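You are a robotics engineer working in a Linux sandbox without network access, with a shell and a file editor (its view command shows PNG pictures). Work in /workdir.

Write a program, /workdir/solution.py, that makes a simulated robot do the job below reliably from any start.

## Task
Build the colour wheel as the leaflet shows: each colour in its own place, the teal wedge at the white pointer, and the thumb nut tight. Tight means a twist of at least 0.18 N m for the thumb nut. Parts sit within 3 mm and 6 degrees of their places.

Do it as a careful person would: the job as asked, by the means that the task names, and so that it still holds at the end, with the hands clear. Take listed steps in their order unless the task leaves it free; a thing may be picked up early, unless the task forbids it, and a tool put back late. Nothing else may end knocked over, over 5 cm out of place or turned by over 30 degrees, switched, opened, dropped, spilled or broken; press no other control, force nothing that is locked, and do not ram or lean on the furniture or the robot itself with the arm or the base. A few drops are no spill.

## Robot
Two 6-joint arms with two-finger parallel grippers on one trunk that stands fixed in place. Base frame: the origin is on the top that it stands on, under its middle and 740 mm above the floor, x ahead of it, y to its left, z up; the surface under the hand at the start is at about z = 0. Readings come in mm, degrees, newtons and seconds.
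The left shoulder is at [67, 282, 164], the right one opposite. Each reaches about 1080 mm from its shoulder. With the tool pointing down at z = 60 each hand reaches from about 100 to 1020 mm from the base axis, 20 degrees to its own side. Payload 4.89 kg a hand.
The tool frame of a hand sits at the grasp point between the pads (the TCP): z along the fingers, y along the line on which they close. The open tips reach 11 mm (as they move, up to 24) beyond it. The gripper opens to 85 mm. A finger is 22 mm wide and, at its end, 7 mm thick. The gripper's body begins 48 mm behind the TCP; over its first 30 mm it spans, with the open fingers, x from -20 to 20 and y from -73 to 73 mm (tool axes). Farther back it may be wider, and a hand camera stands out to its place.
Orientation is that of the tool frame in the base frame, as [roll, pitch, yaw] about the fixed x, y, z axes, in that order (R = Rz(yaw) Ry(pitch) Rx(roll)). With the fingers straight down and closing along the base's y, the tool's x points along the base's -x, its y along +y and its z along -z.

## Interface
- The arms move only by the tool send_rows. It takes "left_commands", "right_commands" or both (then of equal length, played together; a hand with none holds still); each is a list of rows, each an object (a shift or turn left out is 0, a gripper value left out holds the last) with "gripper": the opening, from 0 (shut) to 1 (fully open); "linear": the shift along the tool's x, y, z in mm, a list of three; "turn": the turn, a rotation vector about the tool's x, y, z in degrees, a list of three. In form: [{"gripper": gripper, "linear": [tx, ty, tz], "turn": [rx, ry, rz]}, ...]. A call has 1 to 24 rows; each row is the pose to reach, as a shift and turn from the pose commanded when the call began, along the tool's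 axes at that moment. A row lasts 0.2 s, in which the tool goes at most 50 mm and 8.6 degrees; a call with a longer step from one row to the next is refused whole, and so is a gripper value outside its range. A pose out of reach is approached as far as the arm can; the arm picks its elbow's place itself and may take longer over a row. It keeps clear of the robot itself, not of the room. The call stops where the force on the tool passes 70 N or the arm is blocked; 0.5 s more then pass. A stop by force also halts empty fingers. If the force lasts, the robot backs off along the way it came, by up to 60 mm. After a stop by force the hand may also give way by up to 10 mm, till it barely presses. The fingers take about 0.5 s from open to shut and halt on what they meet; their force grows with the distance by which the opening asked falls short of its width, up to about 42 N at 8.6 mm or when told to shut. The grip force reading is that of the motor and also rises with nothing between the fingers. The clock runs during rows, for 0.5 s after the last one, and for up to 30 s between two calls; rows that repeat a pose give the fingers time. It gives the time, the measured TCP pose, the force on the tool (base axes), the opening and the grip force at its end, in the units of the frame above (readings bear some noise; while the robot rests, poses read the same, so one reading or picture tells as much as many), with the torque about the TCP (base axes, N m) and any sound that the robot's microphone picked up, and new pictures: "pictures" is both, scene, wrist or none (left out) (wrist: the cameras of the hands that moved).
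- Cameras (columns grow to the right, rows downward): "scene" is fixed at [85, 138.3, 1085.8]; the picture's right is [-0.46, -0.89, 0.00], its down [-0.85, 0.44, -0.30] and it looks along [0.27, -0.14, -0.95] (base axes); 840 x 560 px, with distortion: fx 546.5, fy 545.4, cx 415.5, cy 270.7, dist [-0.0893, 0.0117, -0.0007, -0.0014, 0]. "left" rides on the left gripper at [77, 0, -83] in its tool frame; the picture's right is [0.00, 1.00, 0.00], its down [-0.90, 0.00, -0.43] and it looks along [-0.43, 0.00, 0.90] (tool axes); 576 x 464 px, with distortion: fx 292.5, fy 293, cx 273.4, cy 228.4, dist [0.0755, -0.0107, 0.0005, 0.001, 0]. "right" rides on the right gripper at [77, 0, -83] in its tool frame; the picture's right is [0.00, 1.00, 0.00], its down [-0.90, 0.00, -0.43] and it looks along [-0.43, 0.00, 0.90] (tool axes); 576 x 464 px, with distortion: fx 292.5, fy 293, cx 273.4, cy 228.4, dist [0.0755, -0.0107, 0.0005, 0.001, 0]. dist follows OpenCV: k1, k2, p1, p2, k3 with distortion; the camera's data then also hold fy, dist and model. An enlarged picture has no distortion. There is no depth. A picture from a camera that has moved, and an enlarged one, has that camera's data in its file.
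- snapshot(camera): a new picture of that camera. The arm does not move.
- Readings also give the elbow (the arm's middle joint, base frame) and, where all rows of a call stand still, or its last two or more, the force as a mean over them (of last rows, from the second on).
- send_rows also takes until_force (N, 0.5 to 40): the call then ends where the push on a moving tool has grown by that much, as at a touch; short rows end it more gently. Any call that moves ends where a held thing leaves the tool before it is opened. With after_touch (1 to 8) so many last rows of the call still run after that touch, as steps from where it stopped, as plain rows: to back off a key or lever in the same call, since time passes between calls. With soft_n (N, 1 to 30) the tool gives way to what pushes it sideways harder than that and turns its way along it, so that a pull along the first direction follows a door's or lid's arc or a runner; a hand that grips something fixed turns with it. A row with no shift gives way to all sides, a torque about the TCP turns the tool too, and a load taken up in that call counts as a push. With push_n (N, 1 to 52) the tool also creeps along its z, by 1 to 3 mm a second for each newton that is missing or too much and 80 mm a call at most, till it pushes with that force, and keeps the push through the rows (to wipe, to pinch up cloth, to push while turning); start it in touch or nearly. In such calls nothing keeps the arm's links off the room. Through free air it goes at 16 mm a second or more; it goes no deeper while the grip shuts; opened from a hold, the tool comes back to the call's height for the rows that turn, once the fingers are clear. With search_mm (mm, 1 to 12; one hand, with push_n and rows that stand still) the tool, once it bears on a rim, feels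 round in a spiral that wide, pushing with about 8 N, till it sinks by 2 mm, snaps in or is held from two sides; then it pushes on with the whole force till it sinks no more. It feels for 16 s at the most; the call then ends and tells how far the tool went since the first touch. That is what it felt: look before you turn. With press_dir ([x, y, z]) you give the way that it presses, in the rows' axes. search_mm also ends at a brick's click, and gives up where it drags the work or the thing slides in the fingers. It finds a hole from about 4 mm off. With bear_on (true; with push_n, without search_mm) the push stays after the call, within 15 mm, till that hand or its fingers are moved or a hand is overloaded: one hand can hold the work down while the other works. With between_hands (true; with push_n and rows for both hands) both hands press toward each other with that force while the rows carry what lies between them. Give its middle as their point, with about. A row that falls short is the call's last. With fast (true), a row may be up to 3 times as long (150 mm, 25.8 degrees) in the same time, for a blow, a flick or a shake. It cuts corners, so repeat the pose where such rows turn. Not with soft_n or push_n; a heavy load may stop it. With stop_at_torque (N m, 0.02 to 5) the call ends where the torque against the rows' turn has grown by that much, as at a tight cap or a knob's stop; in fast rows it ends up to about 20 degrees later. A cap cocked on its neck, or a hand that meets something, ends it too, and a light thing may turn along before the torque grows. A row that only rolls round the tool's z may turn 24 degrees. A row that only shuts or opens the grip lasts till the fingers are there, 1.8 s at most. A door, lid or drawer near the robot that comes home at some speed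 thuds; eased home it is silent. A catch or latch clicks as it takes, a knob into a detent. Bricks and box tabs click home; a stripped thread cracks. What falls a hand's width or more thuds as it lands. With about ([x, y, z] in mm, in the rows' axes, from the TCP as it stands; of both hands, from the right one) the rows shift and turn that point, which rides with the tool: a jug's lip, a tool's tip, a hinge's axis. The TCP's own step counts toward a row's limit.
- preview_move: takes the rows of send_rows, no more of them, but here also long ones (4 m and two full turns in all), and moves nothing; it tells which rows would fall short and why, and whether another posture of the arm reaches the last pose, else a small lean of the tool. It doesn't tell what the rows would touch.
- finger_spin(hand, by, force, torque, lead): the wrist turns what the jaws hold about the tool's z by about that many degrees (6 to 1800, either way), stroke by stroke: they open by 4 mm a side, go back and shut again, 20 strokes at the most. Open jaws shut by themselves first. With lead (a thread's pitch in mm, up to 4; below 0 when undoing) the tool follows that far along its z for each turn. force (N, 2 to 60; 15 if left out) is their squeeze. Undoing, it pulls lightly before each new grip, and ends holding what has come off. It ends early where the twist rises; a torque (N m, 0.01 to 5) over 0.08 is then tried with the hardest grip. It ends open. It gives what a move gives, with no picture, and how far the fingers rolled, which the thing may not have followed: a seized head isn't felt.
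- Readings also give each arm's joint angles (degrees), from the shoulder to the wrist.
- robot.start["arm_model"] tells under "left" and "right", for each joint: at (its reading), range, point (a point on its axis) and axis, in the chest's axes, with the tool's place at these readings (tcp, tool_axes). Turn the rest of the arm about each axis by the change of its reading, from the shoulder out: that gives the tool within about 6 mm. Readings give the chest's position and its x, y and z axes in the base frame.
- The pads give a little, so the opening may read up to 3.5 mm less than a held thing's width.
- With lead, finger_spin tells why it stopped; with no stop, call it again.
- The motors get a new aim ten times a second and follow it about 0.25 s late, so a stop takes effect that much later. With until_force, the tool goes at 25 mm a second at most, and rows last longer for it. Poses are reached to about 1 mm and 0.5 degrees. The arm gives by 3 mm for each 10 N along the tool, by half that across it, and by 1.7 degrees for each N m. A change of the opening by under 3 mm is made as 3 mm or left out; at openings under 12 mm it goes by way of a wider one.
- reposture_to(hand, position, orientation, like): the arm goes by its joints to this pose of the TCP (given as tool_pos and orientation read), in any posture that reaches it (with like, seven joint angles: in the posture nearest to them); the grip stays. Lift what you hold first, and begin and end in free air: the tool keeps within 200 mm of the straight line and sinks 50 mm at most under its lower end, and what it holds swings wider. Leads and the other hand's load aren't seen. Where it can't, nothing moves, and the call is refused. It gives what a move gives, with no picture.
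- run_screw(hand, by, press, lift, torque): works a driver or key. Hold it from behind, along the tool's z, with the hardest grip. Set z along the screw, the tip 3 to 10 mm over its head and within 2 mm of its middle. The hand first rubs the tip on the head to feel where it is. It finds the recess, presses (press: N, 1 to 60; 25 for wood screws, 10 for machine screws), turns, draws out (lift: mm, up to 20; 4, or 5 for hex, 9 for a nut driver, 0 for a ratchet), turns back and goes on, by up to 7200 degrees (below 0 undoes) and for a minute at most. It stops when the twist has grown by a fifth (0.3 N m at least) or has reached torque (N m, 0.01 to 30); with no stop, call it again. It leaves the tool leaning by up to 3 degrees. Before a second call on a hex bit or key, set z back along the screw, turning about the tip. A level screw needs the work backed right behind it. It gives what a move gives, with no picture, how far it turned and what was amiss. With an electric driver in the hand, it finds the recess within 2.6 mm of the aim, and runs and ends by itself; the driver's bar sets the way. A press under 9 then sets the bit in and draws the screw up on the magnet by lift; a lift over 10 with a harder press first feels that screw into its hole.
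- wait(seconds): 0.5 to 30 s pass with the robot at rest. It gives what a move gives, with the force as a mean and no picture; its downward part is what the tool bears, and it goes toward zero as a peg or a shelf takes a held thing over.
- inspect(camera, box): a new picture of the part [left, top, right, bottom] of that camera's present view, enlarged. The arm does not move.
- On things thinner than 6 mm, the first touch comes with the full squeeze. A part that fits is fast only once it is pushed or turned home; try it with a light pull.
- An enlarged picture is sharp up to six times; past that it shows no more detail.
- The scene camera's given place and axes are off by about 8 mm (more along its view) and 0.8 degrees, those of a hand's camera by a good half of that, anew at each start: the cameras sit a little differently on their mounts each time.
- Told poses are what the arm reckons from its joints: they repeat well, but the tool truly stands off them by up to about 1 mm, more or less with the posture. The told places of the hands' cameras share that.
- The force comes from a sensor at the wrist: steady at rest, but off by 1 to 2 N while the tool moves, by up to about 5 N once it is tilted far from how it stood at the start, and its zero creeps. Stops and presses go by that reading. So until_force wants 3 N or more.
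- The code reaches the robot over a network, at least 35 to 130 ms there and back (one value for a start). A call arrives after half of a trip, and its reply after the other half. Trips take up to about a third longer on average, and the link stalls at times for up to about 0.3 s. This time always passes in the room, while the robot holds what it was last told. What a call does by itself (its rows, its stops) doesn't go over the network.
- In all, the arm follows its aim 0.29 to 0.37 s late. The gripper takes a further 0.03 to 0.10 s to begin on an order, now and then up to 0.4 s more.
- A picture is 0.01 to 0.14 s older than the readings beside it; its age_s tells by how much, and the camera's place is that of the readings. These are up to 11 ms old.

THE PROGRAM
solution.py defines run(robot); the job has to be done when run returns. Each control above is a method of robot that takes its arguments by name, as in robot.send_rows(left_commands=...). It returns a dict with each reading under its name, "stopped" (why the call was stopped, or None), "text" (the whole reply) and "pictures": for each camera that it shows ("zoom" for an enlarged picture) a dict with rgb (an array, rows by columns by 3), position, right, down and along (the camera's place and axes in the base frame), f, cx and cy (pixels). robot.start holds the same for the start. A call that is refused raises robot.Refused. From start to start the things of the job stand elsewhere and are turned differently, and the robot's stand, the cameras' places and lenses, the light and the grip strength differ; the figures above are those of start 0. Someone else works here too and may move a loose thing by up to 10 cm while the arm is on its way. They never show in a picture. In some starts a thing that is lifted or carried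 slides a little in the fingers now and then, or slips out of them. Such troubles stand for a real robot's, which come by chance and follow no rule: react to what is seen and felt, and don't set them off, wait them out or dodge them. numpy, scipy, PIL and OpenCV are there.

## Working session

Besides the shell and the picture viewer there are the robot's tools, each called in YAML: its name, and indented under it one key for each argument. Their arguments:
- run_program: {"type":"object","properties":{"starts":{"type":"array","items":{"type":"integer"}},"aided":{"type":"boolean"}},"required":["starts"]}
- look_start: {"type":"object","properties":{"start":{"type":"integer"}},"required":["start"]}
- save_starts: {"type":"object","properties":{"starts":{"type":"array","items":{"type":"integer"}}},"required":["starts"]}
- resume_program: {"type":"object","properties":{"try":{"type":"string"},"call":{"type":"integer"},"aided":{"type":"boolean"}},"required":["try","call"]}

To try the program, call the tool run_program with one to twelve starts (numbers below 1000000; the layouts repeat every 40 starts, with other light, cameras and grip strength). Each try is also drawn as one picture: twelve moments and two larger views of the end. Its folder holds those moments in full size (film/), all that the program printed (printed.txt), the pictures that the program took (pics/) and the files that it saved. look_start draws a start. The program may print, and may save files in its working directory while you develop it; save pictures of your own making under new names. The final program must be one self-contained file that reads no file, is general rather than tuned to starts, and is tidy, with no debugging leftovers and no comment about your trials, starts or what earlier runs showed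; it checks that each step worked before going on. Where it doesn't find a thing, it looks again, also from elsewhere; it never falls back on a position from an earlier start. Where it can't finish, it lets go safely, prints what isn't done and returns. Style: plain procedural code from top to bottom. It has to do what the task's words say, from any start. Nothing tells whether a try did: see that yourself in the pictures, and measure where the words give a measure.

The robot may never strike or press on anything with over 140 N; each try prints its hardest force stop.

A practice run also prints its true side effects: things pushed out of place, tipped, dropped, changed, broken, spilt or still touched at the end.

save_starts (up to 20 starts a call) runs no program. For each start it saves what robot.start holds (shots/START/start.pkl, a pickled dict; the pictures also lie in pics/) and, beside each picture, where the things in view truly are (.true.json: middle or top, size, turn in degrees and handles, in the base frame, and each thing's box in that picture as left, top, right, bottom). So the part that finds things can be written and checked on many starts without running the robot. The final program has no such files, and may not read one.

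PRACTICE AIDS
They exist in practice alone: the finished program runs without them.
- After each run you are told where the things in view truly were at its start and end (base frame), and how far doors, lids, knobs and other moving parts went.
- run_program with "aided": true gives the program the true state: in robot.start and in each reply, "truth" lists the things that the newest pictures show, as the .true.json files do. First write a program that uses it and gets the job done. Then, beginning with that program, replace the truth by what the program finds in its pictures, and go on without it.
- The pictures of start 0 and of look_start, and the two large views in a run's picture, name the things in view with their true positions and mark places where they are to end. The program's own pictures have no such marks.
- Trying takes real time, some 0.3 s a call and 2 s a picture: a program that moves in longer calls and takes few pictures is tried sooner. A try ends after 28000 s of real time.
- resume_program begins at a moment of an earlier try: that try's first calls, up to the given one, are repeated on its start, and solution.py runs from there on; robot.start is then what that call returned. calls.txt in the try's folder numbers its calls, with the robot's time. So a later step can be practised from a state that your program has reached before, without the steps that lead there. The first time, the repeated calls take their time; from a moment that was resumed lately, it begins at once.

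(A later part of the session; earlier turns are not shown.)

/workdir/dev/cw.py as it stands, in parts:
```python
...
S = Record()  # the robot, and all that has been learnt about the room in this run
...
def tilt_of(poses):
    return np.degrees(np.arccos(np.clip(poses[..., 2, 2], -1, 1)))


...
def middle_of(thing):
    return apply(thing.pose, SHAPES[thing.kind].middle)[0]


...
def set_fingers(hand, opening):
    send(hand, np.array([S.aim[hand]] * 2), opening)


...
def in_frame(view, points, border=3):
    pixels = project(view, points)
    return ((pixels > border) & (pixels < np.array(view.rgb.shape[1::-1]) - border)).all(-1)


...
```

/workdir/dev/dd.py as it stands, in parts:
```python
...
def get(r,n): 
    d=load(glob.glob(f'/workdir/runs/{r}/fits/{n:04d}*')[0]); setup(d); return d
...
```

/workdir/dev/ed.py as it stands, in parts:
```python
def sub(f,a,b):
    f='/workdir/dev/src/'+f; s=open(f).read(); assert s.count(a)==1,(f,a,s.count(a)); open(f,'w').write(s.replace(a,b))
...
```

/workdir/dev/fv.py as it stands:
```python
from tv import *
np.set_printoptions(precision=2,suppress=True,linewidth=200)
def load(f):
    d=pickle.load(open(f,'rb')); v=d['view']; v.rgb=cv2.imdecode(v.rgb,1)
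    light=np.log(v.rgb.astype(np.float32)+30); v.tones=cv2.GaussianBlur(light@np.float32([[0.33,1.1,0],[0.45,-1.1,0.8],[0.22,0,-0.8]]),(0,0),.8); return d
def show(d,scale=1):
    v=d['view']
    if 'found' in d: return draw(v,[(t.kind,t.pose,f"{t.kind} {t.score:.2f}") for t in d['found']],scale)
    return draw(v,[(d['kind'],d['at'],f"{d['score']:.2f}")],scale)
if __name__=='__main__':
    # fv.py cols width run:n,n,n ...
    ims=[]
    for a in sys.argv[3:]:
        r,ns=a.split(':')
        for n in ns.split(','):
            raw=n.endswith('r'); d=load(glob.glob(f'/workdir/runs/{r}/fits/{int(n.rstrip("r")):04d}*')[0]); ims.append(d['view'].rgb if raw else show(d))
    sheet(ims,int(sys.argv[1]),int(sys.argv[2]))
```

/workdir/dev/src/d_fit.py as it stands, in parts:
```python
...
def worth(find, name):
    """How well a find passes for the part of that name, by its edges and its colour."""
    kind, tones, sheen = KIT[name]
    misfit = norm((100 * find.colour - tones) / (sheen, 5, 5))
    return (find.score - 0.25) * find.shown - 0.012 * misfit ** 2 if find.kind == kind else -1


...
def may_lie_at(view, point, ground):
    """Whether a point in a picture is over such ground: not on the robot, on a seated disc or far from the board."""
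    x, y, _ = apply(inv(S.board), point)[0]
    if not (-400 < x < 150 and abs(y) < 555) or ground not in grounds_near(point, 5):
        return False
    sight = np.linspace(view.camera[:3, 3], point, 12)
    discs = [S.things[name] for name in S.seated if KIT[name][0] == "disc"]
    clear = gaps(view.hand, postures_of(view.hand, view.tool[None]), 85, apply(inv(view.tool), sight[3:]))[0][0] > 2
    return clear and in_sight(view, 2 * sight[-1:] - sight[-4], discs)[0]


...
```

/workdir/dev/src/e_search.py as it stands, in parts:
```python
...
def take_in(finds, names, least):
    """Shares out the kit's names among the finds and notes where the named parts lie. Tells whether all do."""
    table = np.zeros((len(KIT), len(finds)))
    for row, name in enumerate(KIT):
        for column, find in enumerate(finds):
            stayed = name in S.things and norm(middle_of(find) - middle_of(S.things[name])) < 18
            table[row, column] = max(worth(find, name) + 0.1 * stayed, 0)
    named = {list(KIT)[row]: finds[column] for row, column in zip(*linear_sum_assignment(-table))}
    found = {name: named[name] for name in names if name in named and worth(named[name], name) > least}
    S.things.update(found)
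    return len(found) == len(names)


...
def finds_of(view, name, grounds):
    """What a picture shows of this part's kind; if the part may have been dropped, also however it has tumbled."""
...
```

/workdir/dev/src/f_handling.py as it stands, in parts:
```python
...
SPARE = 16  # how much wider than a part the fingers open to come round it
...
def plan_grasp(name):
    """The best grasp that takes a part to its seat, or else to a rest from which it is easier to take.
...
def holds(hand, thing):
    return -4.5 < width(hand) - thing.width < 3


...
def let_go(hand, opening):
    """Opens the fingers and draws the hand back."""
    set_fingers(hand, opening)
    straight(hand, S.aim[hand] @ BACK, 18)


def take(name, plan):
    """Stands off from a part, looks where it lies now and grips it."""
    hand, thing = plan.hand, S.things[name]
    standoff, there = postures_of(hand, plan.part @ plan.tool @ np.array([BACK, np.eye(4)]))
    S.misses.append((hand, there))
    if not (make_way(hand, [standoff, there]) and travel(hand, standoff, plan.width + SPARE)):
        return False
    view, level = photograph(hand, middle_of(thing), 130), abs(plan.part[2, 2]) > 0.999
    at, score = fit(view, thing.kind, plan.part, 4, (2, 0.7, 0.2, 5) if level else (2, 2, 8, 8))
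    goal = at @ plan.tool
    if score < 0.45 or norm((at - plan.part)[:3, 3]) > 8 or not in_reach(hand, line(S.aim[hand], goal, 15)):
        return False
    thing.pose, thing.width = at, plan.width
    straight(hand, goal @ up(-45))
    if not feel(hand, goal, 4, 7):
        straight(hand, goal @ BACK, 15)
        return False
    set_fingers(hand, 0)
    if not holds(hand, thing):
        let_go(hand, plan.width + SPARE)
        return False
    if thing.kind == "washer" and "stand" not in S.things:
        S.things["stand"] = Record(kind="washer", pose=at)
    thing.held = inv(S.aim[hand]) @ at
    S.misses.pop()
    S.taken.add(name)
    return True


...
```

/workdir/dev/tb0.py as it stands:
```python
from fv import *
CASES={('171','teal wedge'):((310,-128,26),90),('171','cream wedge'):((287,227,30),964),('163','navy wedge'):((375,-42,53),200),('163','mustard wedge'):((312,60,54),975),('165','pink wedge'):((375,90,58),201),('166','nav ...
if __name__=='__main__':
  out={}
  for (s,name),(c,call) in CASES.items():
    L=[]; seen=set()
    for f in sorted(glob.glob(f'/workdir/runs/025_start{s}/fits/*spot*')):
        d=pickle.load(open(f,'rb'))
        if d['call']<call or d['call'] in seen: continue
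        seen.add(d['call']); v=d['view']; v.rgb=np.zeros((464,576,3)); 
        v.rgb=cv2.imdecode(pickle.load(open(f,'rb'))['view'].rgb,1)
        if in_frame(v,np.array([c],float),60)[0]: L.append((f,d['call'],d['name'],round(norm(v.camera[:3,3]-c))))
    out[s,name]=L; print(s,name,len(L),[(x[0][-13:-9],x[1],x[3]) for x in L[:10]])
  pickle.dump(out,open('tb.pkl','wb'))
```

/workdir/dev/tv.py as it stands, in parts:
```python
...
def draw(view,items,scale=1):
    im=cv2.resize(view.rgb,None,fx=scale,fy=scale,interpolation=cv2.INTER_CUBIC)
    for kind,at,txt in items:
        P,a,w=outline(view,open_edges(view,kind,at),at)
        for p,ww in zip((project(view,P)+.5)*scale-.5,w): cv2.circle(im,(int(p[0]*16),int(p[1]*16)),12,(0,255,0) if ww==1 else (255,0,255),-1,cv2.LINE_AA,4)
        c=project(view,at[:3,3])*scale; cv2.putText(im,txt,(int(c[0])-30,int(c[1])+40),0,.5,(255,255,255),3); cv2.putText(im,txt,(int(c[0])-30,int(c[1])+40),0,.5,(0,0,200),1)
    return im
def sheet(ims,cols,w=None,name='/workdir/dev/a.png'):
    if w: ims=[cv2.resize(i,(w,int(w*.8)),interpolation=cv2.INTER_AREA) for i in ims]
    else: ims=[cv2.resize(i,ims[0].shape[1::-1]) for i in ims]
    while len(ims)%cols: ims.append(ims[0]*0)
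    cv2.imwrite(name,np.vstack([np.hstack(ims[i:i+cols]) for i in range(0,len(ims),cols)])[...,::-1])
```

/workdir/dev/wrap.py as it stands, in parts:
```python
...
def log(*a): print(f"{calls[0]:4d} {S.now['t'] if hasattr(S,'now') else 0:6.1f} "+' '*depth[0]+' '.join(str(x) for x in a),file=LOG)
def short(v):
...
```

```bash
cd /workdir/dev; export OMP_NUM_THREADS=1 OPENBLAS_NUM_THREADS=1; sed -n 32,505p ../runs/027_start174/log.txt | grep -v "saved\|detect \[\]" | cut -c1-200 | head -70
```

```text
  92  145.4 TUMBLED pink wedge [-53. -10.  43.]
  92  145.4 install pink wedge
  92  145.4  spot pink wedge [302.3  29.5  43.1] 210 170 0.15
  96  149.8   = spot False cpu8.0
  96  149.8  spot pink wedge [302.3  29.5  43.1] 360 380 0.25
 100  160.5    = detect [wedge[312.3  61.7  53.3]t152 s0.95 c[ 27.  -4. -20.]] cpu2.1
 100  160.5   = spot False cpu8.0
 100  160.5  spot pink wedge [302.3  29.5  43.1] 360 380 0.25
 104  173.0   = spot False cpu6.7
 104  173.0  spot pink wedge [225.6  39.6  20. ] 360 380 0.25
 108  183.3    = detect [wedge[ 358.6 -152.7   27.5]t0 s0.65 c[12.  2. 46.]] cpu1.1
 108  183.3    = detect [wedge[312.5  61.9  56.2]t148 s0.89 c[ 39.  -8. -23.]] cpu2.1
 108  183.3   = spot False cpu6.9
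 108  183.3  spot pink wedge [315.4 -60.6  20. ] 360 380 0.25
 112  193.1    = detect [wedge[ 358.5 -152.1   27.5]t0 s0.71 c[11.  3. 43.], wedge[ 463.1 -151.2   27.5]t0 s0.72 c[-38.  12.  -7.]] 
 112  193.1    = detect [wedge[312.1  62.2  56.1]t150 s0.88 c[ 34.  -5. -22.]] cpu1.9
 112  193.1   = spot False cpu6.8
 112  193.1  spot pink wedge [405.6  39.3  20. ] 360 380 0.25
 116  202.9    = detect [wedge[458.4 229.2  27.5]t0 s0.75 c[12. 31.  2.]] 
 116  202.9    = detect [wedge[313.1  62.1  53.4]t152 s0.87 c[ 46.  -5. -24.]] cpu3.2
 116  202.9   = spot False cpu10.3
 116  202.9  spot pink wedge [315.8 139.4  20. ] 360 380 0.25
 120  216.1    = detect [wedge[218.6 228.5  27.5]t0 s0.73 c[-25. -34. -47.], wedge[358.3 323.8  27.5]t0 s0.71 c[ -8. -39.  12.]] cpu1.1
 120  216.1    = detect [wedge[313.   62.2  55.6]t151 s0.87 c[ 43. -10. -24.]] cpu2.0
 120  216.1   = spot False cpu7.3
 120  216.1  spot pink wedge [ 225.2 -160.4   20. ] 360 380 0.25
 124  227.0    = detect [wedge[ 357.6 -245.1   27.5]t0 s0.67 c[-27.  27. -45.], wedge[ 164.3 -298.    15.5]t0 s0.65 c[  4. -65. -21.], wedge[ 159.3 -169.2   15.5]t0 s0.64 c[-28.  57. -15.], wedge[ 358
 124  227.0   = spot False cpu3.5
 124  227.0  spot pink wedge [115.4 -60.2  20. ] 360 380 0.25
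 128  233.3    = detect [wedge[ 158.9 -169.7   15.5]t0 s0.67 c[-34.  70. -15.]] cpu1.2
 128  233.3   = spot False cpu5.3
 128  233.3  spot pink wedge [ 405.2 -160.7   20. ] 360 380 0.25
 134  245.2    = detect [wedge[ 462.5 -150.9   27.5]t0 s0.79 c[-33.   9.  -8.], wedge[ 358.2 -151.9   27.5]t0 s0.72 c[10.  3. 43.], wedge[ 357.8 -245.    27.5]t0 s0.67 c[-23.  23. -40.]] cpu1.0
 134  245.2   = spot False cpu3.2
 134  245.2  spot pink wedge [115.8 139.8  20. ] 360 380 0.25
 138  253.2    = detect [wedge[218.5 228.   27.5]t0 s0.72 c[-23. -34. -46.]] 
 138  253.2   = spot False cpu3.8
 138  253.2  spot pink wedge [226.  239.6  20. ] 360 380 0.25
 142  260.0    = detect [wedge[192.9 343.8  23.8]t13 s0.90 c[ 42. -11. -10.], wedge[218.8 228.1  27.5]t0 s0.75 c[-28. -33. -45.], wedge[358.5 323.4  27.5]t0 s0.53 c[ -6. -37.  11.]] cpu1.1
 142  260.0   = spot False cpu4.4
 142  260.0  spot pink wedge [406.  239.3  20. ] 360 380 0.25
 146  267.5    = detect [wedge[458.  228.8  27.5]t0 s0.72 c[14. 31.  1.], wedge[358.1 323.3  27.5]t0 s0.59 c[ -0. -36.  10.]] 
 146  267.5   = spot False cpu2.9
 146  267.5  spot pink wedge [ 315.  -250.6   20. ] 360 380 0.25
 150  273.4    = detect [wedge[ 358.3 -152.    27.5]t0 s0.72 c[10.  1. 41.], wedge[ 358.  -245.    27.5]t0 s0.61 c[-25.  25. -43.], wedge[ 164.2 -297.7   15.5]t0 s0.68 c[-13. -68. -21.]] cpu1.1
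 150  273.4   = spot False cpu2.2
 150  273.4  spot pink wedge [316.1 329.4  20. ] 360 380 0.25
 154  278.4    = detect [wedge[357.7 323.3  27.5]t0 s0.69 c[ -3. -37.  11.], wedge[457.7 228.7  27.5]t0 s0.68 c[15. 32.  2.], wedge[218.  228.2  27.5]t0 s0.64 c[-23. -33. -45.]] 
 154  278.4   = spot False cpu1.9
 154  278.4  spot pink wedge [ 115.  -250.2   20. ] 360 380 0.25
 158  283.4    = detect [wedge[ 159.7 -169.1   15.5]t0 s0.70 c[-27.  70. -16.], wedge[ 165.3 -298.    15.5]t0 s0.66 c[  7. -72. -23.]] cpu1.2
 158  283.4   = spot False cpu2.4
 158  283.4  spot pink wedge [116.1 329.8  20. ] 360 380 0.25
 162  289.2    = detect [wedge[193.4 344.3  22.6]t15 s0.73 c[ 49. -12. -10.], wedge[218.7 228.2  27.5]t0 s0.78 c[-22. -39. -49.]] 
 162  289.2   = spot False cpu2.2
 162  289.2  spot pink wedge [ 224.8 -340.4   20. ] 360 380 0.25
 166  294.4    = detect [wedge[ 358.3 -244.7   27.5]t0 s0.69 c[-24.  28. -47.]] cpu1.0
 166  294.4   = spot False cpu1.6
 166  294.4  spot pink wedge [ 404.8 -340.7   20. ] 360 380 0.25
 170  299.1    = detect [wedge[ 358.2 -244.5   27.5]t0 s0.73 c[-21.  25. -42.]] 
 170  299.1   = spot False cpu1.4
 170  299.1  spot pink wedge [226.3 419.6  20. ] 360 380 0.25
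 174  303.3    = detect [wedge[192.4 343.9  22.5]t13 s0.83 c[26. -8. -8.]] 
 174  303.3   = spot False cpu1.5
 174  303.3  spot pink wedge [406.3 419.3  20. ] 360 380 0.25
 178  308.1    = detect [wedge[357.9 323.8  27.5]t0 s0.75 c[  2. -37.  11.]] 
 178  308.1   = spot False cpu1.2
 178  308.1  spot pink wedge [ 314.6 -430.6   20. ] 360 380 0.25
 182  312.2   = spot False cpu1.2
 182  312.2  spot pink wedge [316.5 509.4  20. ] 360 380 0.25
```

```bash
cd /workdir/dev; export OMP_NUM_THREADS=1 OPENBLAS_NUM_THREADS=1; sed -n 32,80p ../runs/027_start174/log.txt | grep saved | head -12; sed -n 566,600p ../runs/027_start174/log.txt | grep saved | head; sed -n 106,140p ../runs/027_start176/log.txt | grep saved | head
```

```text
  96  149.8   saved 11
  96  149.8   saved 12
  96  149.8   saved 13
  96  149.8   saved 14
  96  149.8   saved 15
  96  149.8   saved 16
 100  160.5   saved 17
 100  160.5   saved 18
 100  160.5   saved 19
 100  160.5   saved 20
 100  160.5   saved 21
 100  160.5   saved 22
 387  630.7   saved 215
 387  630.7   saved 216
 387  630.7   saved 217
 387  630.7   saved 218
 387  630.7   saved 219
 387  630.7   saved 220
 391  641.4   saved 221
 391  641.4   saved 222
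 391  641.4   saved 223
 391  641.4   saved 224
 187  282.1   saved 31
 187  282.1   saved 32
 187  282.1   saved 33
 187  282.1   saved 34
 187  282.1   saved 35
 187  282.1   saved 36
 191  291.3   saved 37
 191  291.3   saved 38
 191  291.3   saved 39
 191  291.3   saved 40
```

```bash
cd /workdir/dev; export OMP_NUM_THREADS=1 OPENBLAS_NUM_THREADS=1; python3 fv.py 3 500 027_start174:11r,17r,215r,221r 027_start176:31r,37r
```

```text
(no output)
```

View /workdir/dev/a.png

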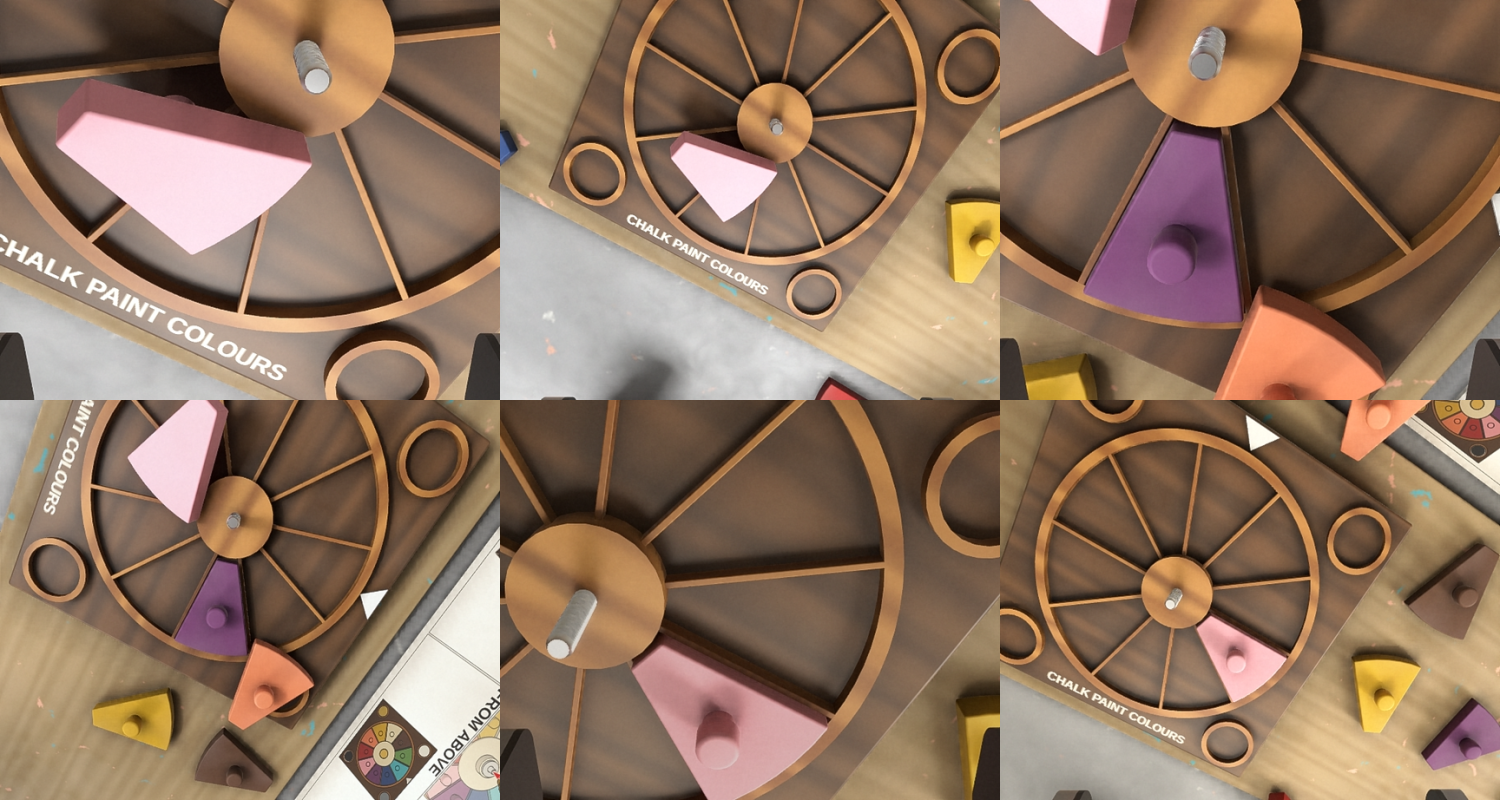

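```bash
cd /workdir/dev; sed -n 566,1003p ../runs/027_start174/log.txt | grep -v "saved\|detect \[\]\|in_reach" | sed -E 's/stopped in row ([0-9]+) \([a-z]+ hand\): the force on the tool changed.* F /touch row \1 F /; s/  +/ /g' | cut -c1-170 | head -110
```

```text
 383 626.7 TUMBLED coral wedge [ 36. -42. 40.]
 383 626.7 install coral wedge
 383 626.7 spot coral wedge [391.6 -2.5 39.5] 210 170 0.15
 387 630.7 = detect [wedge[374.6 -20.3 53.3]t0 s0.71 c[ -5. 23. -45.]] cpu1.0
 387 630.7 = spot False cpu8.0
 387 630.7 spot coral wedge [391.6 -2.5 39.5] 360 380 0.25
 391 641.4 = detect [wedge[ 462.9 -151.3 27.5]t0 s0.62 c[-37. 10. -7.], wedge[ 357.6 -150.7 27.5]t0 s0.66 c[ 5. 7. 45.]] cpu1.3
 391 641.4 = detect [wedge[435.3 -61.3 58.2]t0 s0.80 c[11. 30. 2.], wedge[375.4 -21.7 50. ]t0 s0.60 c[-20. 25. -43.]] cpu1.2
 391 641.4 = spot True cpu10.5
 391 641.4 spot coral wedge [435.3 -61.3 58.2] 210 170 0.25
 397 660.9 = detect [wedge[435.3 -60.6 58.7]t0 s0.68 c[33. 28. 2.], wedge[375.3 -20.8 52.6]t0 s0.51 c[ -0. 28. -47.]] cpu1.2
 397 660.9 = spot True cpu7.4
 397 660.9 = plan_grasp plan(right cost 118 rest 0 w15 lean 0 U[ 29. 504. 84. -0. 90. 6.]) cpu1.4
 397 660.9 take coral wedge plan(right cost 118 rest 0 w15 lean 0 U[ 29. 504. 84. -0. 90. 6.]
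 401 672.2 fit 231 take wedge s0.66 d [ 0.14 -0.14 -0.16] r [ 0. -0.2 0. ]
 405 678.0 = take True 
 407 679.7 put_down right wedge[435.4 -60.7 58.6]t0 s0.68 c[33. 28. 2.] 0
 411 682.8 fit 232 see_held wedge s0.70 d [ 0.22 -0.38 1.08] r [0.2 1.2 5.1]
 413 684.5 ! send_rows touch row 14 F [0.3, 0.3, 0.1] T [0.02, 0.05, 0.01] P [287.3, -160.3, 51.8] w 14.4
 414 689.1 = feel False 
 416 692.0 = put_down None 
 416 692.0 spot coral wedge [ 287.7 -163.3 27.6] 210 170 0.15
 420 694.8 = detect [wedge[ 287.4 -163.3 27.5]t0 s0.62 c[10. 22. -2.]] 
 420 694.8 = detect [wedge[ 287.7 -163.8 10.4]t175 s0.86 c[11. 21. -3.]] cpu2.0
 420 694.8 = spot True cpu4.0
 420 694.8 = plan_grasp plan(right cost 112 rest 0 w15 lean 0 U[ 26. 318. 53. -0. 90. 25.]) cpu1.1
 420 694.8 take coral wedge plan(right cost 112 rest 0 w15 lean 0 U[ 26. 318. 53. -0. 90. 25.]
 424 702.5 fit 237 take wedge s0.58 d [ 0.03 0.06 -0.33] r [ 0. -0.2 0.1]
 428 708.4 = take True 
 430 710.4 put_down right wedge[ 287.4 -163.3 27.1]t0 s0.62 c[10. 22. -2.] 0
 434 712.7 fit 238 see_held wedge s0.76 d [ 0.76 -0.37 0.07] r [-0.3 0.2 -0.3]
 436 714.5 ! send_rows touch row 15 F [0.2, 0.2, 0.5] T [-0.03, 0.01, 0.01] P [287.1, -160.5, 53.0] w 14.1
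 437 719.1 = feel False 
 439 722.1 = put_down None 
 439 722.1 spot coral wedge [ 287.2 -163. 27.8] 210 170 0.15
 443 726.8 = detect [wedge[ 286.3 -162.9 27.5]t0 s0.72 c[ 8. 22. -1.]] cpu1.0
 443 726.8 = detect [wedge[ 286.1 -164. 12.7]t177 s0.92 c[ 9. 21. -2.]] cpu1.9
 443 726.8 = spot True cpu4.1
 443 726.8 = plan_grasp plan(right cost 113 rest 0 w15 lean 0 U[ 26. 318. 53. 0. 90. -64.]) cpu1.2
 443 726.8 take coral wedge plan(right cost 113 rest 0 w15 lean 0 U[ 26. 318. 53. 0. 90. -64.]
 447 734.6 fit 243 take wedge s0.78 d [-0.06 0.2 -0.14] r [0. 0.1 0. ]
 451 740.6 = take True 
 453 742.7 put_down right wedge[ 286.3 -162.7 27.4]t0 s0.72 c[ 8. 22. -1.] 0
 457 745.2 fit 244 see_held wedge s0.73 d [0.32 1.26 0.61] r [ 0.3 -0.2 -0.5]
 459 747.0 ! send_rows touch row 14 F [0.4, 0.7, 0.6] T [-0.05, 0.06, 0.02] P [286.8, -161.2, 52.2] w 14.1
 460 751.5 = feel False 
 462 754.4 = put_down None 
 462 754.4 spot coral wedge [ 286.4 -162.7 27.6] 210 170 0.15
 466 759.1 = detect [wedge[ 286.7 -164.3 27.5]t0 s0.78 c[ 8. 18. -2.]] cpu1.0
 466 759.1 = detect [wedge[ 287. -164.1 10.6]t178 s0.85 c[ 8. 19. -2.]] cpu1.9
 466 759.1 = spot True cpu4.0
 466 759.1 = plan_grasp plan(right cost 112 rest 0 w15 lean 0 U[ 26. 317. 53. 0. 90. -155.]) cpu1.0
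 466 759.1 take coral wedge plan(right cost 112 rest 0 w15 lean 0 U[ 26. 317. 53. 0. 90. 
 470 766.8 fit 249 take wedge s0.78 d [-0.15 0.05 -0.06] r [ 0. 0. -0.]
 474 772.6 = take True 
 476 774.7 put_down right wedge[ 286.6 -164.2 27.4]t0 s0.78 c[ 8. 18. -2.] 0
 480 777.0 fit 250 see_held wedge s0.78 d [-2.15 0.48 0.5 ] r [ 0.8 0.8 -0.1]
 482 778.7 ! send_rows touch row 14 F [0.3, 0.1, 1.0] T [0.08, 0.03, -0.02] P [289.3, -160.4, 52.5] w 14.1
 483 783.2 = feel False 
 485 786.2 = put_down None 
 485 786.2 spot coral wedge [ 287. -162.8 27.7] 210 170 0.15
 489 789.5 = detect [wedge[ 288.7 -163.4 27.5]t0 s0.75 c[10. 22. -1.]] cpu1.1
 489 789.5 = detect [wedge[ 288.5 -164. 11.7]t176 s0.90 c[ 9. 23. -1.]] cpu2.1
 489 789.5 = spot True cpu5.1
 489 789.5 = plan_grasp plan(right cost 116 rest 0 w15 lean 0 U[ 26. 319. 53. 0. 90. -139.]) 
 489 789.5 take coral wedge plan(right cost 116 rest 0 w15 lean 0 U[ 26. 319. 53. 0. 90. 
 493 797.9 fit 255 take wedge s0.78 d [-0.18 -0.03 0.08] r [ 0. 0. -0.1]
 497 803.7 = take True 
 499 805.8 put_down right wedge[ 288.5 -163.4 27.6]t0 s0.75 c[10. 22. -1.] 0
 503 808.1 fit 256 see_held wedge s0.70 d [-2.19 1.11 -1.14] r [-0.4 -0.8 -0.1]
 505 809.7 ! send_rows touch row 15 F [0.3, 0.7, 0.3] T [-0.05, 0.01, 0.01] P [291.0, -162.3, 53.6] w 14.4
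 506 814.2 = feel False 
 508 817.2 = put_down None 
 508 817.2 spot coral wedge [406.3 419.3 20. ] 360 380 0.25
 512 820.2 = detect [wedge[358. 323.6 27.5]t0 s0.75 c[ 1. -38. 11.]] 
 512 820.2 = spot False cpu1.6
 512 820.2 spot coral wedge [226.3 419.6 20. ] 360 380 0.25
 516 824.8 = detect [wedge[192.1 344.2 24.3]t13 s0.81 c[14. -8. -7.], wedge[357.8 323.7 27.5]t0 s0.79 c[ -7. -38. 13.]] 
 516 824.8 = spot False cpu1.3
 516 824.8 spot coral wedge [406. 239.3 20. ] 360 380 0.25
 520 829.2 = detect [wedge[357.9 323.4 27.5]t0 s0.61 c[ -3. -37. 10.]] 
 520 829.2 = spot False cpu5.9
 520 829.2 spot coral wedge [226. 239.6 20. ] 360 380 0.25
 524 838.1 = detect [wedge[192.4 344.2 23.8]t13 s0.86 c[ 42. -11. -9.], wedge[218.5 228.5 27.5]t0 s0.77 c[-26. -32. -45.], wedge[358.2 323.8 27.5]t0 s0.59 c[ -9. -38. 12.
 524 838.1 = spot False cpu4.9
 524 838.1 spot coral wedge [405.6 39.3 20. ] 360 380 0.25
 528 846.1 = detect [wedge[375. -21.2 52.3]t0 s0.64 c[-14. 23. -43.]] cpu1.1
 528 846.1 = spot False cpu8.6
 528 846.1 spot coral wedge [225.6 39.6 20. ] 360 380 0.25
 534 860.7 = detect [wedge[ 158. -169.8 15.5]t0 s0.59 c[-30. 65. -14.]] cpu1.1
 534 860.7 = detect [wedge[375.1 -21.5 51.1]t0 s0.72 c[-35. 28. -44.]] cpu1.1
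 534 860.7 = spot False cpu7.7
 534 860.7 spot coral wedge [ 405.2 -160.7 20. ] 360 380 0.25
 538 871.7 = detect [wedge[ 357.2 -149.8 27.5]t0 s0.70 c[ 9. 3. 38.], wedge[ 462.8 -151. 27.5]t0 s0.71 c[-35. 9. -8.], wedge[ 289.3 -164.2 27.5]t0 s0.64 c[11. 22. -1.]] 
 538 871.7 = detect [wedge[376.3 -22.2 55.4]t0 s0.48 c[-24. 26. -43.]] cpu1.0
 538 871.7 = spot True cpu6.3
 538 871.7 spot coral wedge [ 289.3 -164.2 27.5] 210 170 0.25
 542 881.1 = detect [wedge[ 289.2 -164.8 27.5]t0 s0.81 c[11. 21. -1.]] 
 542 881.1 = detect [wedge[ 289.5 -164.7 10.7]t180 s0.91 c[ 9. 23. -2.]] cpu1.9
 542 881.1 = spot True cpu4.0
 542 881.1 = plan_grasp plan(right cost 117 rest 0 w15 lean 0 U[ 25. 318. 53. -0. 90. -140.]) cpu1.1
 542 881.1 take coral wedge plan(right cost 117 rest 0 w15 lean 0 U[ 25. 318. 53. -0. 90. 
 546 888.7 fit 289 take wedge s0.78 d [ 0.14 0.28 -0.07] r [0. 0.1 0. ]
 550 894.5 = take True 
 552 896.5 put_down right wedge[ 289.4 -164.5 27.5]t0 s0.81 c[11. 21. -1.] 0
 556 898.9 fit 290 see_held wedge s0.69 d [-1.98 0.96 -0.19] r [-0.2 -0.1 -0.5]
 558 900.4 ! send_rows touch row 14 F [0.6, 0.2, 0.4] T [-0.02, 0.06, 0.01] P [289.8, -161.5, 52.4] w 14.4
 559 904.9 = feel False 
 561 907.8 = put_down None 
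 561 907.8 spot coral wedge [ 287. -162.8 27. ] 210 170 0.15
```

```bash
cd /workdir/dev; sed -n 396,622p ../runs/027_start168/log.txt | grep -v "detect \[\]\|in_reach" | sed -E 's/stopped in row ([0-9]+) \([a-z]+ hand\): the force on the tool changed.* F /touch row \1 F /; s/  +/ /g' | cut -c1-170 | head -50; echo; sed -n 336,527p ../runs/027_start172/log.txt | grep -v "detect \[\]\|in_reach" | sed -E 's/stopped in row ([0-9]+) \([a-z]+ hand\): the force on the tool changed.* F /touch row \1 F /; s/  +/ /g' | cut -c1-170 | head -30
```

```text
 511 748.6 DROPPED washer [355. 41. 132.] local [ 0. 1. 132.]
 512 750.3 = travel False 
 512 750.3 holds False 0.0 24
 512 750.3 holds False 0.0 24
 512 750.3 holds False 0.0 24
 512 750.3 = carry None 
 512 750.3 = put_in False 
 512 750.3 holds False 0.0 24
 512 750.3 holds False 0.0 24
 512 750.3 in_seat washer
 518 754.3 fit 139 see_wheel wheel s0.82 d [ 0.13 -0.24 -0.3 ] r [ 0. -0. -0.]
 520 755.6 fit 140 shows_seated washer s0.14 d [-1.28 0.03 0.03] r [-0. 0. 0.]
 520 755.6 = shows_seated False 
 520 755.6 = check_seat False 
 526 761.7 fit 141 see_wheel wheel s0.80 d [-0.16 -0.39 0.26] r [-0. -0.1 0. ]
 528 763.0 fit 142 shows_seated washer s0.14 d [0.19 0.81 0.02] r [-0. 0. -0.]
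 528 763.0 = shows_seated False 
 528 763.0 = check_seat False 
 528 763.0 = in_seat False cpu1.2
 528 763.0 spot washer [354.9 40.5 46. ] 210 170 0.15
 532 767.9 = detect [washer[371.8 -0.5 55.3]t19 s0.91 c[ 5. -13. -18.]] 
 532 767.9 saved 143
 532 767.9 saved 144
 532 767.9 = spot True 
 532 767.9 = plan_grasp None 
 532 767.9 spot washer [371.8 -0.5 55.3] 210 170 0.15
 536 773.7 saved 145
 536 773.7 = detect [washer[371. -0.4 56.7]t20 s0.92 c[ 30. -13. -17.]] 
 536 773.7 saved 146
 536 773.7 = detect [washer[356.4 46.3 96. ]t23 s0.60 c[ 57. -11. -7.]] 
 536 773.7 saved 147
 536 773.7 = spot True cpu1.2
 536 773.7 = plan_grasp plan(right cost 39 rest None w24 lean 12 U[ 22. 446. 79. -1. 58. 101.]) 
 536 773.7 take washer plan(right cost 39 rest None w24 lean 12 U[ 22. 446. 79. -1. 58. 10
 540 778.4 fit 148 take washer s0.92 d [-0.19 0.02 -0.36] r [0.9 0.6 0.1]
 543 779.6 ! send_rows touch row 11 F [-0.2, -0.3, 1.1] T [-0.06, 0.0, 0.0] P [377.2, -16.2, 86.3] w 40.0
 544 783.6 = feel False 
 545 785.3 = take False 
 545 785.3 spot washer [370.9 -0.4 56.3] 210 170 0.15
 549 788.2 saved 149
 549 788.2 = detect [washer[371. -0.6 55.5]t20 s0.91 c[ 43. -14. -16.]] 
 549 788.2 saved 150
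 549 788.2 saved 151
 549 788.2 = spot True 
 549 788.2 = plan_grasp plan(right cost 78 rest None w24 lean 50 U[ 46. 525. 80. 30. 106. 137.]) 
 549 788.2 take washer plan(right cost 78 rest None w24 lean 50 U[ 46. 525. 80. 30. 106. 13
 553 793.0 fit 152 take washer s0.91 d [ 0.15 -0.14 0.72] r [ 0.2 -0.7 -0.3]
 556 794.1 ! send_rows touch row 12 F [-0.6, -0.5, -0.4] T [-0.1, -0.07, 0.06] P [376.9, 9.0, 88.8] w 40.8
 557 798.2 = feel False 
 558 799.9 = take False 

 456 685.9 DROPPED washer [355. 40. 132.] local [ -0. -0. 132.]
 457 687.5 = travel False 
 457 687.5 holds False 0.0 24
 457 687.5 holds False 0.0 24
 457 687.5 holds False 0.0 24
 457 687.5 = carry None 
 457 687.5 = put_in False 
 457 687.5 holds False 0.0 24
 457 687.5 holds False 0.0 24
 457 687.5 in_seat washer
 463 691.5 fit 119 see_wheel wheel s0.84 d [-0.03 0.01 -0.11] r [0.1 0.1 0. ]
 465 692.9 fit 120 shows_seated washer s0.11 d [ 1.18 -0.34 0.03] r [-0. 0. 0.]
 465 692.9 = shows_seated False 
 465 692.9 = check_seat False 
 471 699.1 fit 121 see_wheel wheel s0.76 d [ 0.14 -0.34 0.04] r [-0. 0. -0.]
 473 700.4 fit 122 shows_seated washer s0.15 d [0.63 1.03 0.04] r [ 0. -0. -0.]
 473 700.4 = shows_seated False 
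 473 700.4 = check_seat False 
 473 700.4 = in_seat False cpu1.2
 473 700.4 spot washer [354.9 39.9 46. ] 210 170 0.15
 477 705.5 = detect [washer[372.3 -5.9 39.8]t0 s0.74 c[ 22. -14. -17.]] 
 477 705.5 saved 123
 477 705.5 saved 124
 477 705.5 = spot True cpu1.1
 477 705.5 = plan_grasp None 
 477 705.5 spot washer [372.3 -5.9 39.8] 210 170 0.15
 481 710.3 saved 125
 481 710.3 = detect [washer[372.3 -6.4 39.5]t0 s0.92 c[ -8. -12. -14.]] 
 481 710.3 saved 126
 481 710.3 saved 127
```

```bash
cd /workdir/dev; export OMP_NUM_THREADS=1 OPENBLAS_NUM_THREADS=1; python3 fv.py 3 500 027_start168:143r,148r,152r 027_start172:123r 027_start177:204,206
```

```text
(no output)
```

View /workdir/dev/a.png

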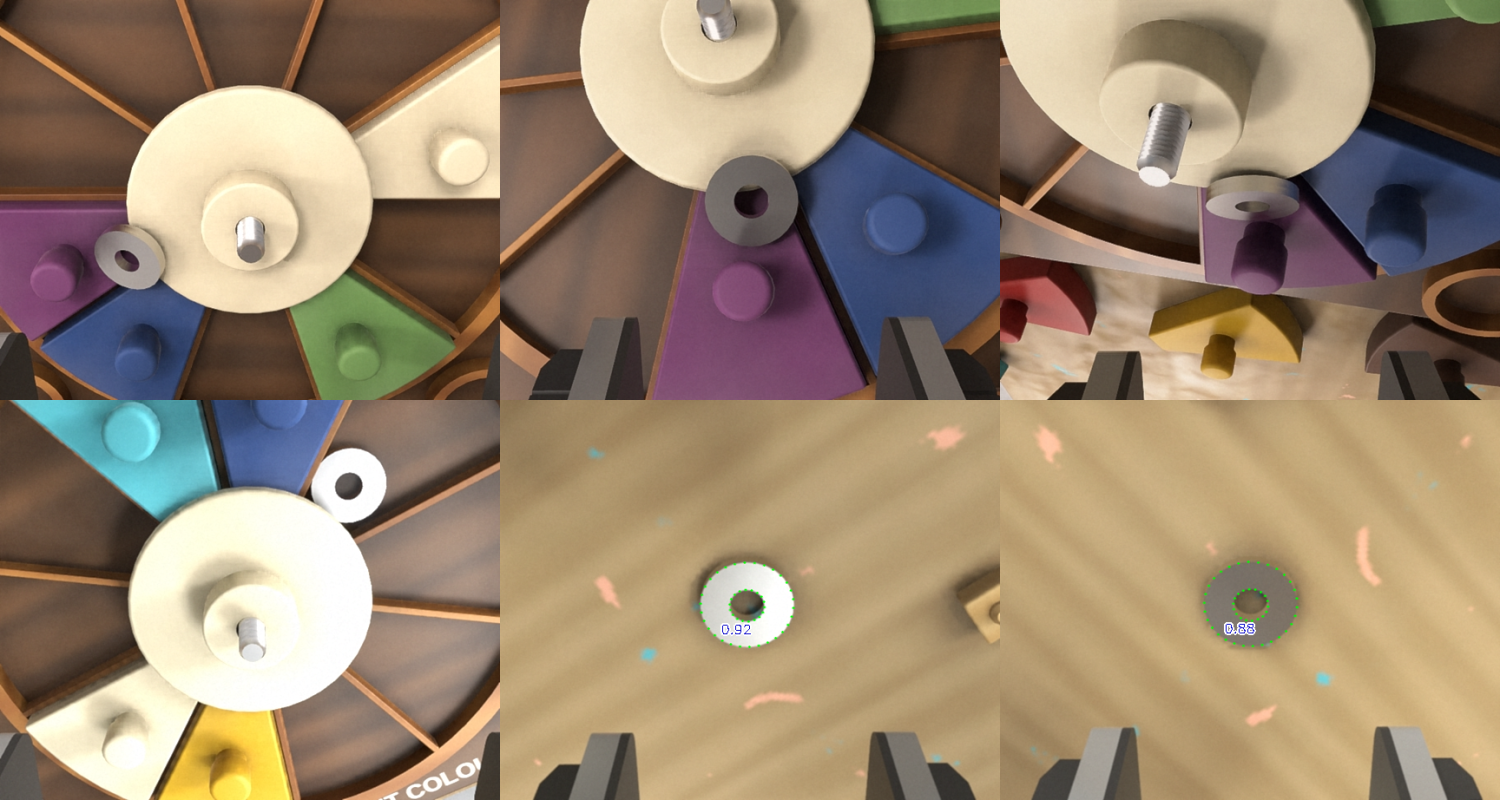

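```bash
cd /workdir/dev; export OMP_NUM_THREADS=1 OPENBLAS_NUM_THREADS=1; cat plan1.py | head -20; sed -n 430,622p ../runs/027_start168/log.txt | grep "plan_grasp\|!\|holds\|take" | sed -E 's/stopped in row ([0-9]+) \([a-z]+ hand\): the force on the tool changed.* F /touch row \1 F /; s/  +/ /g' | grep -v "^ *[0-9]* [0-9.]* take" | cut -c1-150 | head -40; ls ../runs/027_start168/ck*washer*
```

```text
"""offline planning from a checkpoint"""
from fv import *
import wrap
def ck(run,pat):
    vars(S).update(pickle.load(open(sorted(glob.glob(f'/workdir/runs/{run}/ck*{pat}*'))[-1],'rb')))
    S.taken=getattr(S,'taken',set())
    if not hasattr(S,'seated') or run<'021': S.board=S.wheel.pose; S.misses=[]; S.looks=[]; S.seated=[]
if __name__=='__main__':
  for run,name,flip in ('012_start7','grey disc',0),('012_start7','grey disc',1),('012_start20','white disc',0),('012_start20','white disc',1),('012_start2','thumb nut',0),('014_start13','thumb nut',0),('012_start7','thumb nut',0),('012_start20','thumb nut',0),('012_start34','thumb nut',0):
    ck(run,'install'); t=S.things[name]; c=middle_of(t)
    if 'nut' in name:
        for n in KIT:
            if n!=name and n in S.things: S.things[n].pose=S.wheel.pose@seat_of(n)
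        t.pose=pose((c[0],c[1],13.5))@turns(Y,180*(run in('012_start2','014_start13')))@pose(-13.5*Z)
    elif flip: t.pose=t.pose@pose(22*Z)@turns(X,180)
    for k in range(5):
        t0=time.time(); p=plan_grasp(name); print(run,name,wrap.short(t)[:34],'->',wrap.short(p),round(time.time()-t0,1))
        if p is None or p.rest is None: break
        t.held=inv(p.tool); t.width=p.width; goals=rests(p.hand,t,p.rest); cost=work_effort(p.hand,up(5)@goals@p.tool,p.width,t); t.pose=goals[cost.argmin()]
 536 773.7 = plan_grasp plan(right cost 39 rest None w24 lean 12 U[ 22. 446. 79. -1. 58. 101.]) 
 540 778.4 fit 148 take washer s0.92 d [-0.19 0.02 -0.36] r [0.9 0.6 0.1]
 543 779.6 ! send_rows touch row 11 F [-0.2, -0.3, 1.1] T [-0.06, 0.0, 0.0] P [377.2, -16.2, 86.3] w 40.0
 545 785.3 = take False 
 549 788.2 = plan_grasp plan(right cost 78 rest None w24 lean 50 U[ 46. 525. 80. 30. 106. 137.]) 
 553 793.0 fit 152 take washer s0.91 d [ 0.15 -0.14 0.72] r [ 0.2 -0.7 -0.3]
 556 794.1 ! send_rows touch row 12 F [-0.6, -0.5, -0.4] T [-0.1, -0.07, 0.06] P [376.9, 9.0, 88.8] w 40.8
 558 799.9 = take False 
 564 810.3 = plan_grasp None 
 588 838.1 = plan_grasp None 
 592 844.5 = plan_grasp plan(left cost 31 rest None w24 lean 0 U[-42. 518. 78. 15. 96. 37.]) 
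 596 851.8 fit 171 take washer s0.90 d [0.17 0.17 0.66] r [3.1 2.1 0.2]
 599 853.0 ! send_rows touch row 11 F [-0.4, 0.6, -0.1] T [-0.02, 0.0, 0.05] P [375.8, -10.1, 87.6] w 40.0
 601 858.7 = take False 
 605 864.9 = plan_grasp plan(left cost 29 rest None w24 lean 12 U[ -39. 511. 79. 7. 90. -138.]) 
 609 870.0 fit 175 take washer s0.76 d [-0.19 -0.39 0.89] r [-0.8 0.4 0.2]
 612 871.1 ! send_rows touch row 12 F [-0.3, 0.0, 0.8] T [0.02, -0.05, 0.02] P [373.9, -4.2, 87.0] w 40.3
 614 877.1 = take False 
 618 880.2 = plan_grasp None 
 622 885.6 = plan_grasp None 
 648 919.9 = plan_grasp plan(right cost 34 rest None w24 lean 12 U[ 34. 494. 79. 2. 83. -64.]) 
 652 925.6 fit 194 take washer s0.76 d [-0.39 -0.41 1.2 ] r [-0.7 0.8 0.4]
 655 926.8 ! send_rows touch row 12 F [0.5, 0.4, 1.2] T [-0.04, 0.07, 0.03] P [373.3, -5.0, 86.8] w 40.3
 657 932.7 = take False 
 661 936.6 = plan_grasp plan(right cost 64 rest None w24 lean 38 U[ 43. 518. 81. 20. 99. -51.]) 
 665 942.3 fit 198 take washer s0.93 d [0.24 0.07 0.65] r [ 0.2 -1.3 -0.5]
 668 943.5 ! send_rows touch row 12 F [-1.0, -0.1, 0.1] T [-0.01, -0.07, 0.07] P [376.3, 3.9, 89.1] w 40.0
 670 949.4 = take False 
 674 952.7 = plan_grasp None 
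 678 957.5 = plan_grasp plan(right cost 46 rest None w24 lean 12 U[ 34. 494. 79. 2. 83. 115.]) 
 683 967.9 fit 205 take washer s0.96 d [-0.21 -0.29 1.47] r [0.5 1.3 0.3]
 686 969.1 ! send_rows touch row 12 F [-0.3, 0.6, 1.1] T [-0.02, -0.01, 0.04] P [375.2, -4.8, 87.0] w 40.0
 688 975.1 = take False 
../runs/027_start168/ck_0495_install_washer.pkl
../runs/027_start168/ck_0509_put_in_washer.pkl
```

```bash
cd /workdir/dev; export OMP_NUM_THREADS=1 OPENBLAS_NUM_THREADS=1; cp -r src src_v5; cat ed.py; cat sol_dev.py; cat tb7.py | head -30; cat dd.py | head -20
```

```text
def sub(f,a,b):
    f='/workdir/dev/src/'+f; s=open(f).read(); assert s.count(a)==1,(f,a,s.count(a)); open(f,'w').write(s.replace(a,b))
def func(f,name,new):
    """replace a whole top-level function"""
    import re
    f='/workdir/dev/src/'+f; s=open(f).read(); m=re.search(r'^def '+name+r'\(.*?(?=^\S|\Z)',s,re.S|re.M) if False else None
    a=s.index('def '+name+'('); m=re.search(r'\n\n\n\S',s[a:]); b=a+m.start() if m else len(s.rstrip('\n'))
    open(f,'w').write(s[:a]+new.strip('\n')+s[b:] if new else s[:a-3]+s[b:])
import os,sys
os.environ.setdefault('OMP_NUM_THREADS','1'); os.environ.setdefault('OPENBLAS_NUM_THREADS','1')
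sys.path.insert(0,'/workdir/dev')
import wrap
def run(robot): wrap.main(robot)
from tb0 import *
import wrap,cw
from dd import setup
out=pickle.load(open('tb.pkl','rb')); ims=[]
for key in (('163','mustard wedge'),('165','pink wedge'),('163','navy wedge')):
  for k in range(6):
    L=out[key]; d=load(L[k][0]); setup(d); v=d['view']; c=np.array(CASES[key][0],float); name=key[1]; t0=time.time()
    if 'pink' in name: c=np.array([378,62,62.])
    B=[t for t in detect(v,TUMBLES[:-1],44,name) if norm(middle_of(t)-c)<45]
    print(key,L[k][3],[f"t{tilt_of(t.pose):.0f} s{t.score:.2f} w{worth(t,name):.2f} c{(100*t.colour).round()}" for t in B],round(time.time()-t0,1))
    im=draw(v,[(t.kind,t.pose,'') for t in B]); p=project(v,c); r=v.f*62/norm(v.camera[:3,3]-c)
    ims.append(cv2.resize(cv2.getRectSubPix(im,(int(2*r),int(2*r)),(float(p[0]),float(p[1]))),(220,220),interpolation=cv2.INTER_CUBIC))
sheet(ims,6)
from fv import *
import wrap, cw
def setup(d):
    vars(S).update(d['S']); S.things={'wheel':S.wheel}; S.taken=set(KIT)
    for n in S.seated: S.things[n]=Record(kind=KIT[n][0],pose=S.wheel.pose@seat_of(n))
def get(r,n): 
    d=load(glob.glob(f'/workdir/runs/{r}/fits/{n:04d}*')[0]); setup(d); return d
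if __name__=='__main__':
    dist0=cw.distinct
    def distinct(f):
        for t in f: print('    ',wrap.short(t),f'ev {evidence(t):.1f}')
        return dist0(f)
    cw.distinct=distinct
    for a in sys.argv[1:]:
        r,ns=a.split(':')
        for n in ns.split(','):
            d=get(r,int(n)); print(r,n,d['ground']); print('  ->',wrap.short(cw.detect(d['view'],d['kinds'],d['ground'])))
```

```bash
cd /workdir/dev; export OMP_NUM_THREADS=1 OPENBLAS_NUM_THREADS=1; python3 - <<'E'
from ed import *
sub('e_search.py','''            table[row, column] = max(worth(find, name) + 0.1 * stayed, 0)
''','''            tumbled = find.kind == "wedge" and tilt_of(find.pose) > 40  # so it is the one that has been dropped
            table[row, column] = max(worth(find, name) + 0.1 * stayed, 0) * (name in names or not tumbled)
''')
sub('d_fit.py','-400 < x < 150 and','-400 < x < 180 and')
sub('f_handling.py','''    set_fingers(hand, 0)
    if not holds(hand, thing):
        let_go(hand, plan.width + SPARE)
''','''    if thing.kind == "washer":  # the tips reach farther as they shut, and may bear on what it lies on
        for spare in np.linspace(SPARE, 0, 6)[1:]:
            set_fingers(hand, plan.width + spare)
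    set_fingers(hand, 0)
    if not holds(hand, thing):
        let_go(hand, plan.width + SPARE)
''')
E
python3 build.py; cat > t10.py <<'E'
from dd import *
import re
L=open('/workdir/runs/027_start176/log.txt').read().split('\n')[106:649]
ns=[int(l.split()[-1]) for l in L if 'saved' in l]
c=np.array([521,-19,40.]); seen=set(); ims=[]
for n in ns:
    d=get('027_start176',n); v=d['view']
    if d['call'] in seen or not in_frame(v,c[None],60)[0]: continue
    seen.add(d['call']); t0=time.time()
    f=finds_of(v,'coral wedge',[8,44])
    print(n,[wrap.short(t) for t in f if norm(middle_of(t)[:2]-c[:2])<60],len(f),round(time.time()-t0,1)); ims.append(draw(v,[(t.kind,t.pose,'') for t in f]))
    g=[t for t in f if norm(middle_of(t)[:2]-c[:2])<30]
    if g:
        S.things['coral wedge']=g[0]; S.misses=[]; print('   ',wrap.short(plan_grasp('coral wedge')))
    if len(ims)==6: break
sheet(ims,3,500)
E
python3 t10.py
```

```text
43 ['wedge[525.1 -23.5  40.3]t34 s0.70 c[14. 16. -1.]'] 5 5.8
    plan(left cost 46 rest None w15 lean 0 U[ -40.  631.   63.  -28.  110. -113.])
55 ['wedge[525.7 -20.9  39.5]t32 s0.67 c[27. 16. -4.]'] 5 8.1
    plan(left cost 43 rest None w15 lean 0 U[-35. 623.  62. -31.  99. -78.])
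139 ['wedge[524.  -19.9  40.5]t32 s0.85 c[32. 22. -2.]'] 4 8.8
    plan(right cost 40 rest None w15 lean 0 U[ 35. 600.  63. -28. 105. 102.])
151 ['wedge[527.7 -22.1  35.9]t35 s0.68 c[16. 23. -1.]'] 6 8.4
    plan(right cost 42 rest None w15 lean 0 U[ 36. 603.  58. -29. 110. 103.])
163 ['wedge[522.4 -20.8  42.3]t33 s0.83 c[21. 22. -0.]'] 2 7.7
    plan(right cost 40 rest None w15 lean 0 U[ 36. 599.  65. -28. 108. 163.])
175 ['wedge[533.  -18.1  25.9]t150 s0.93 c[11. 21. -1.]'] 4 6.7
    None
```

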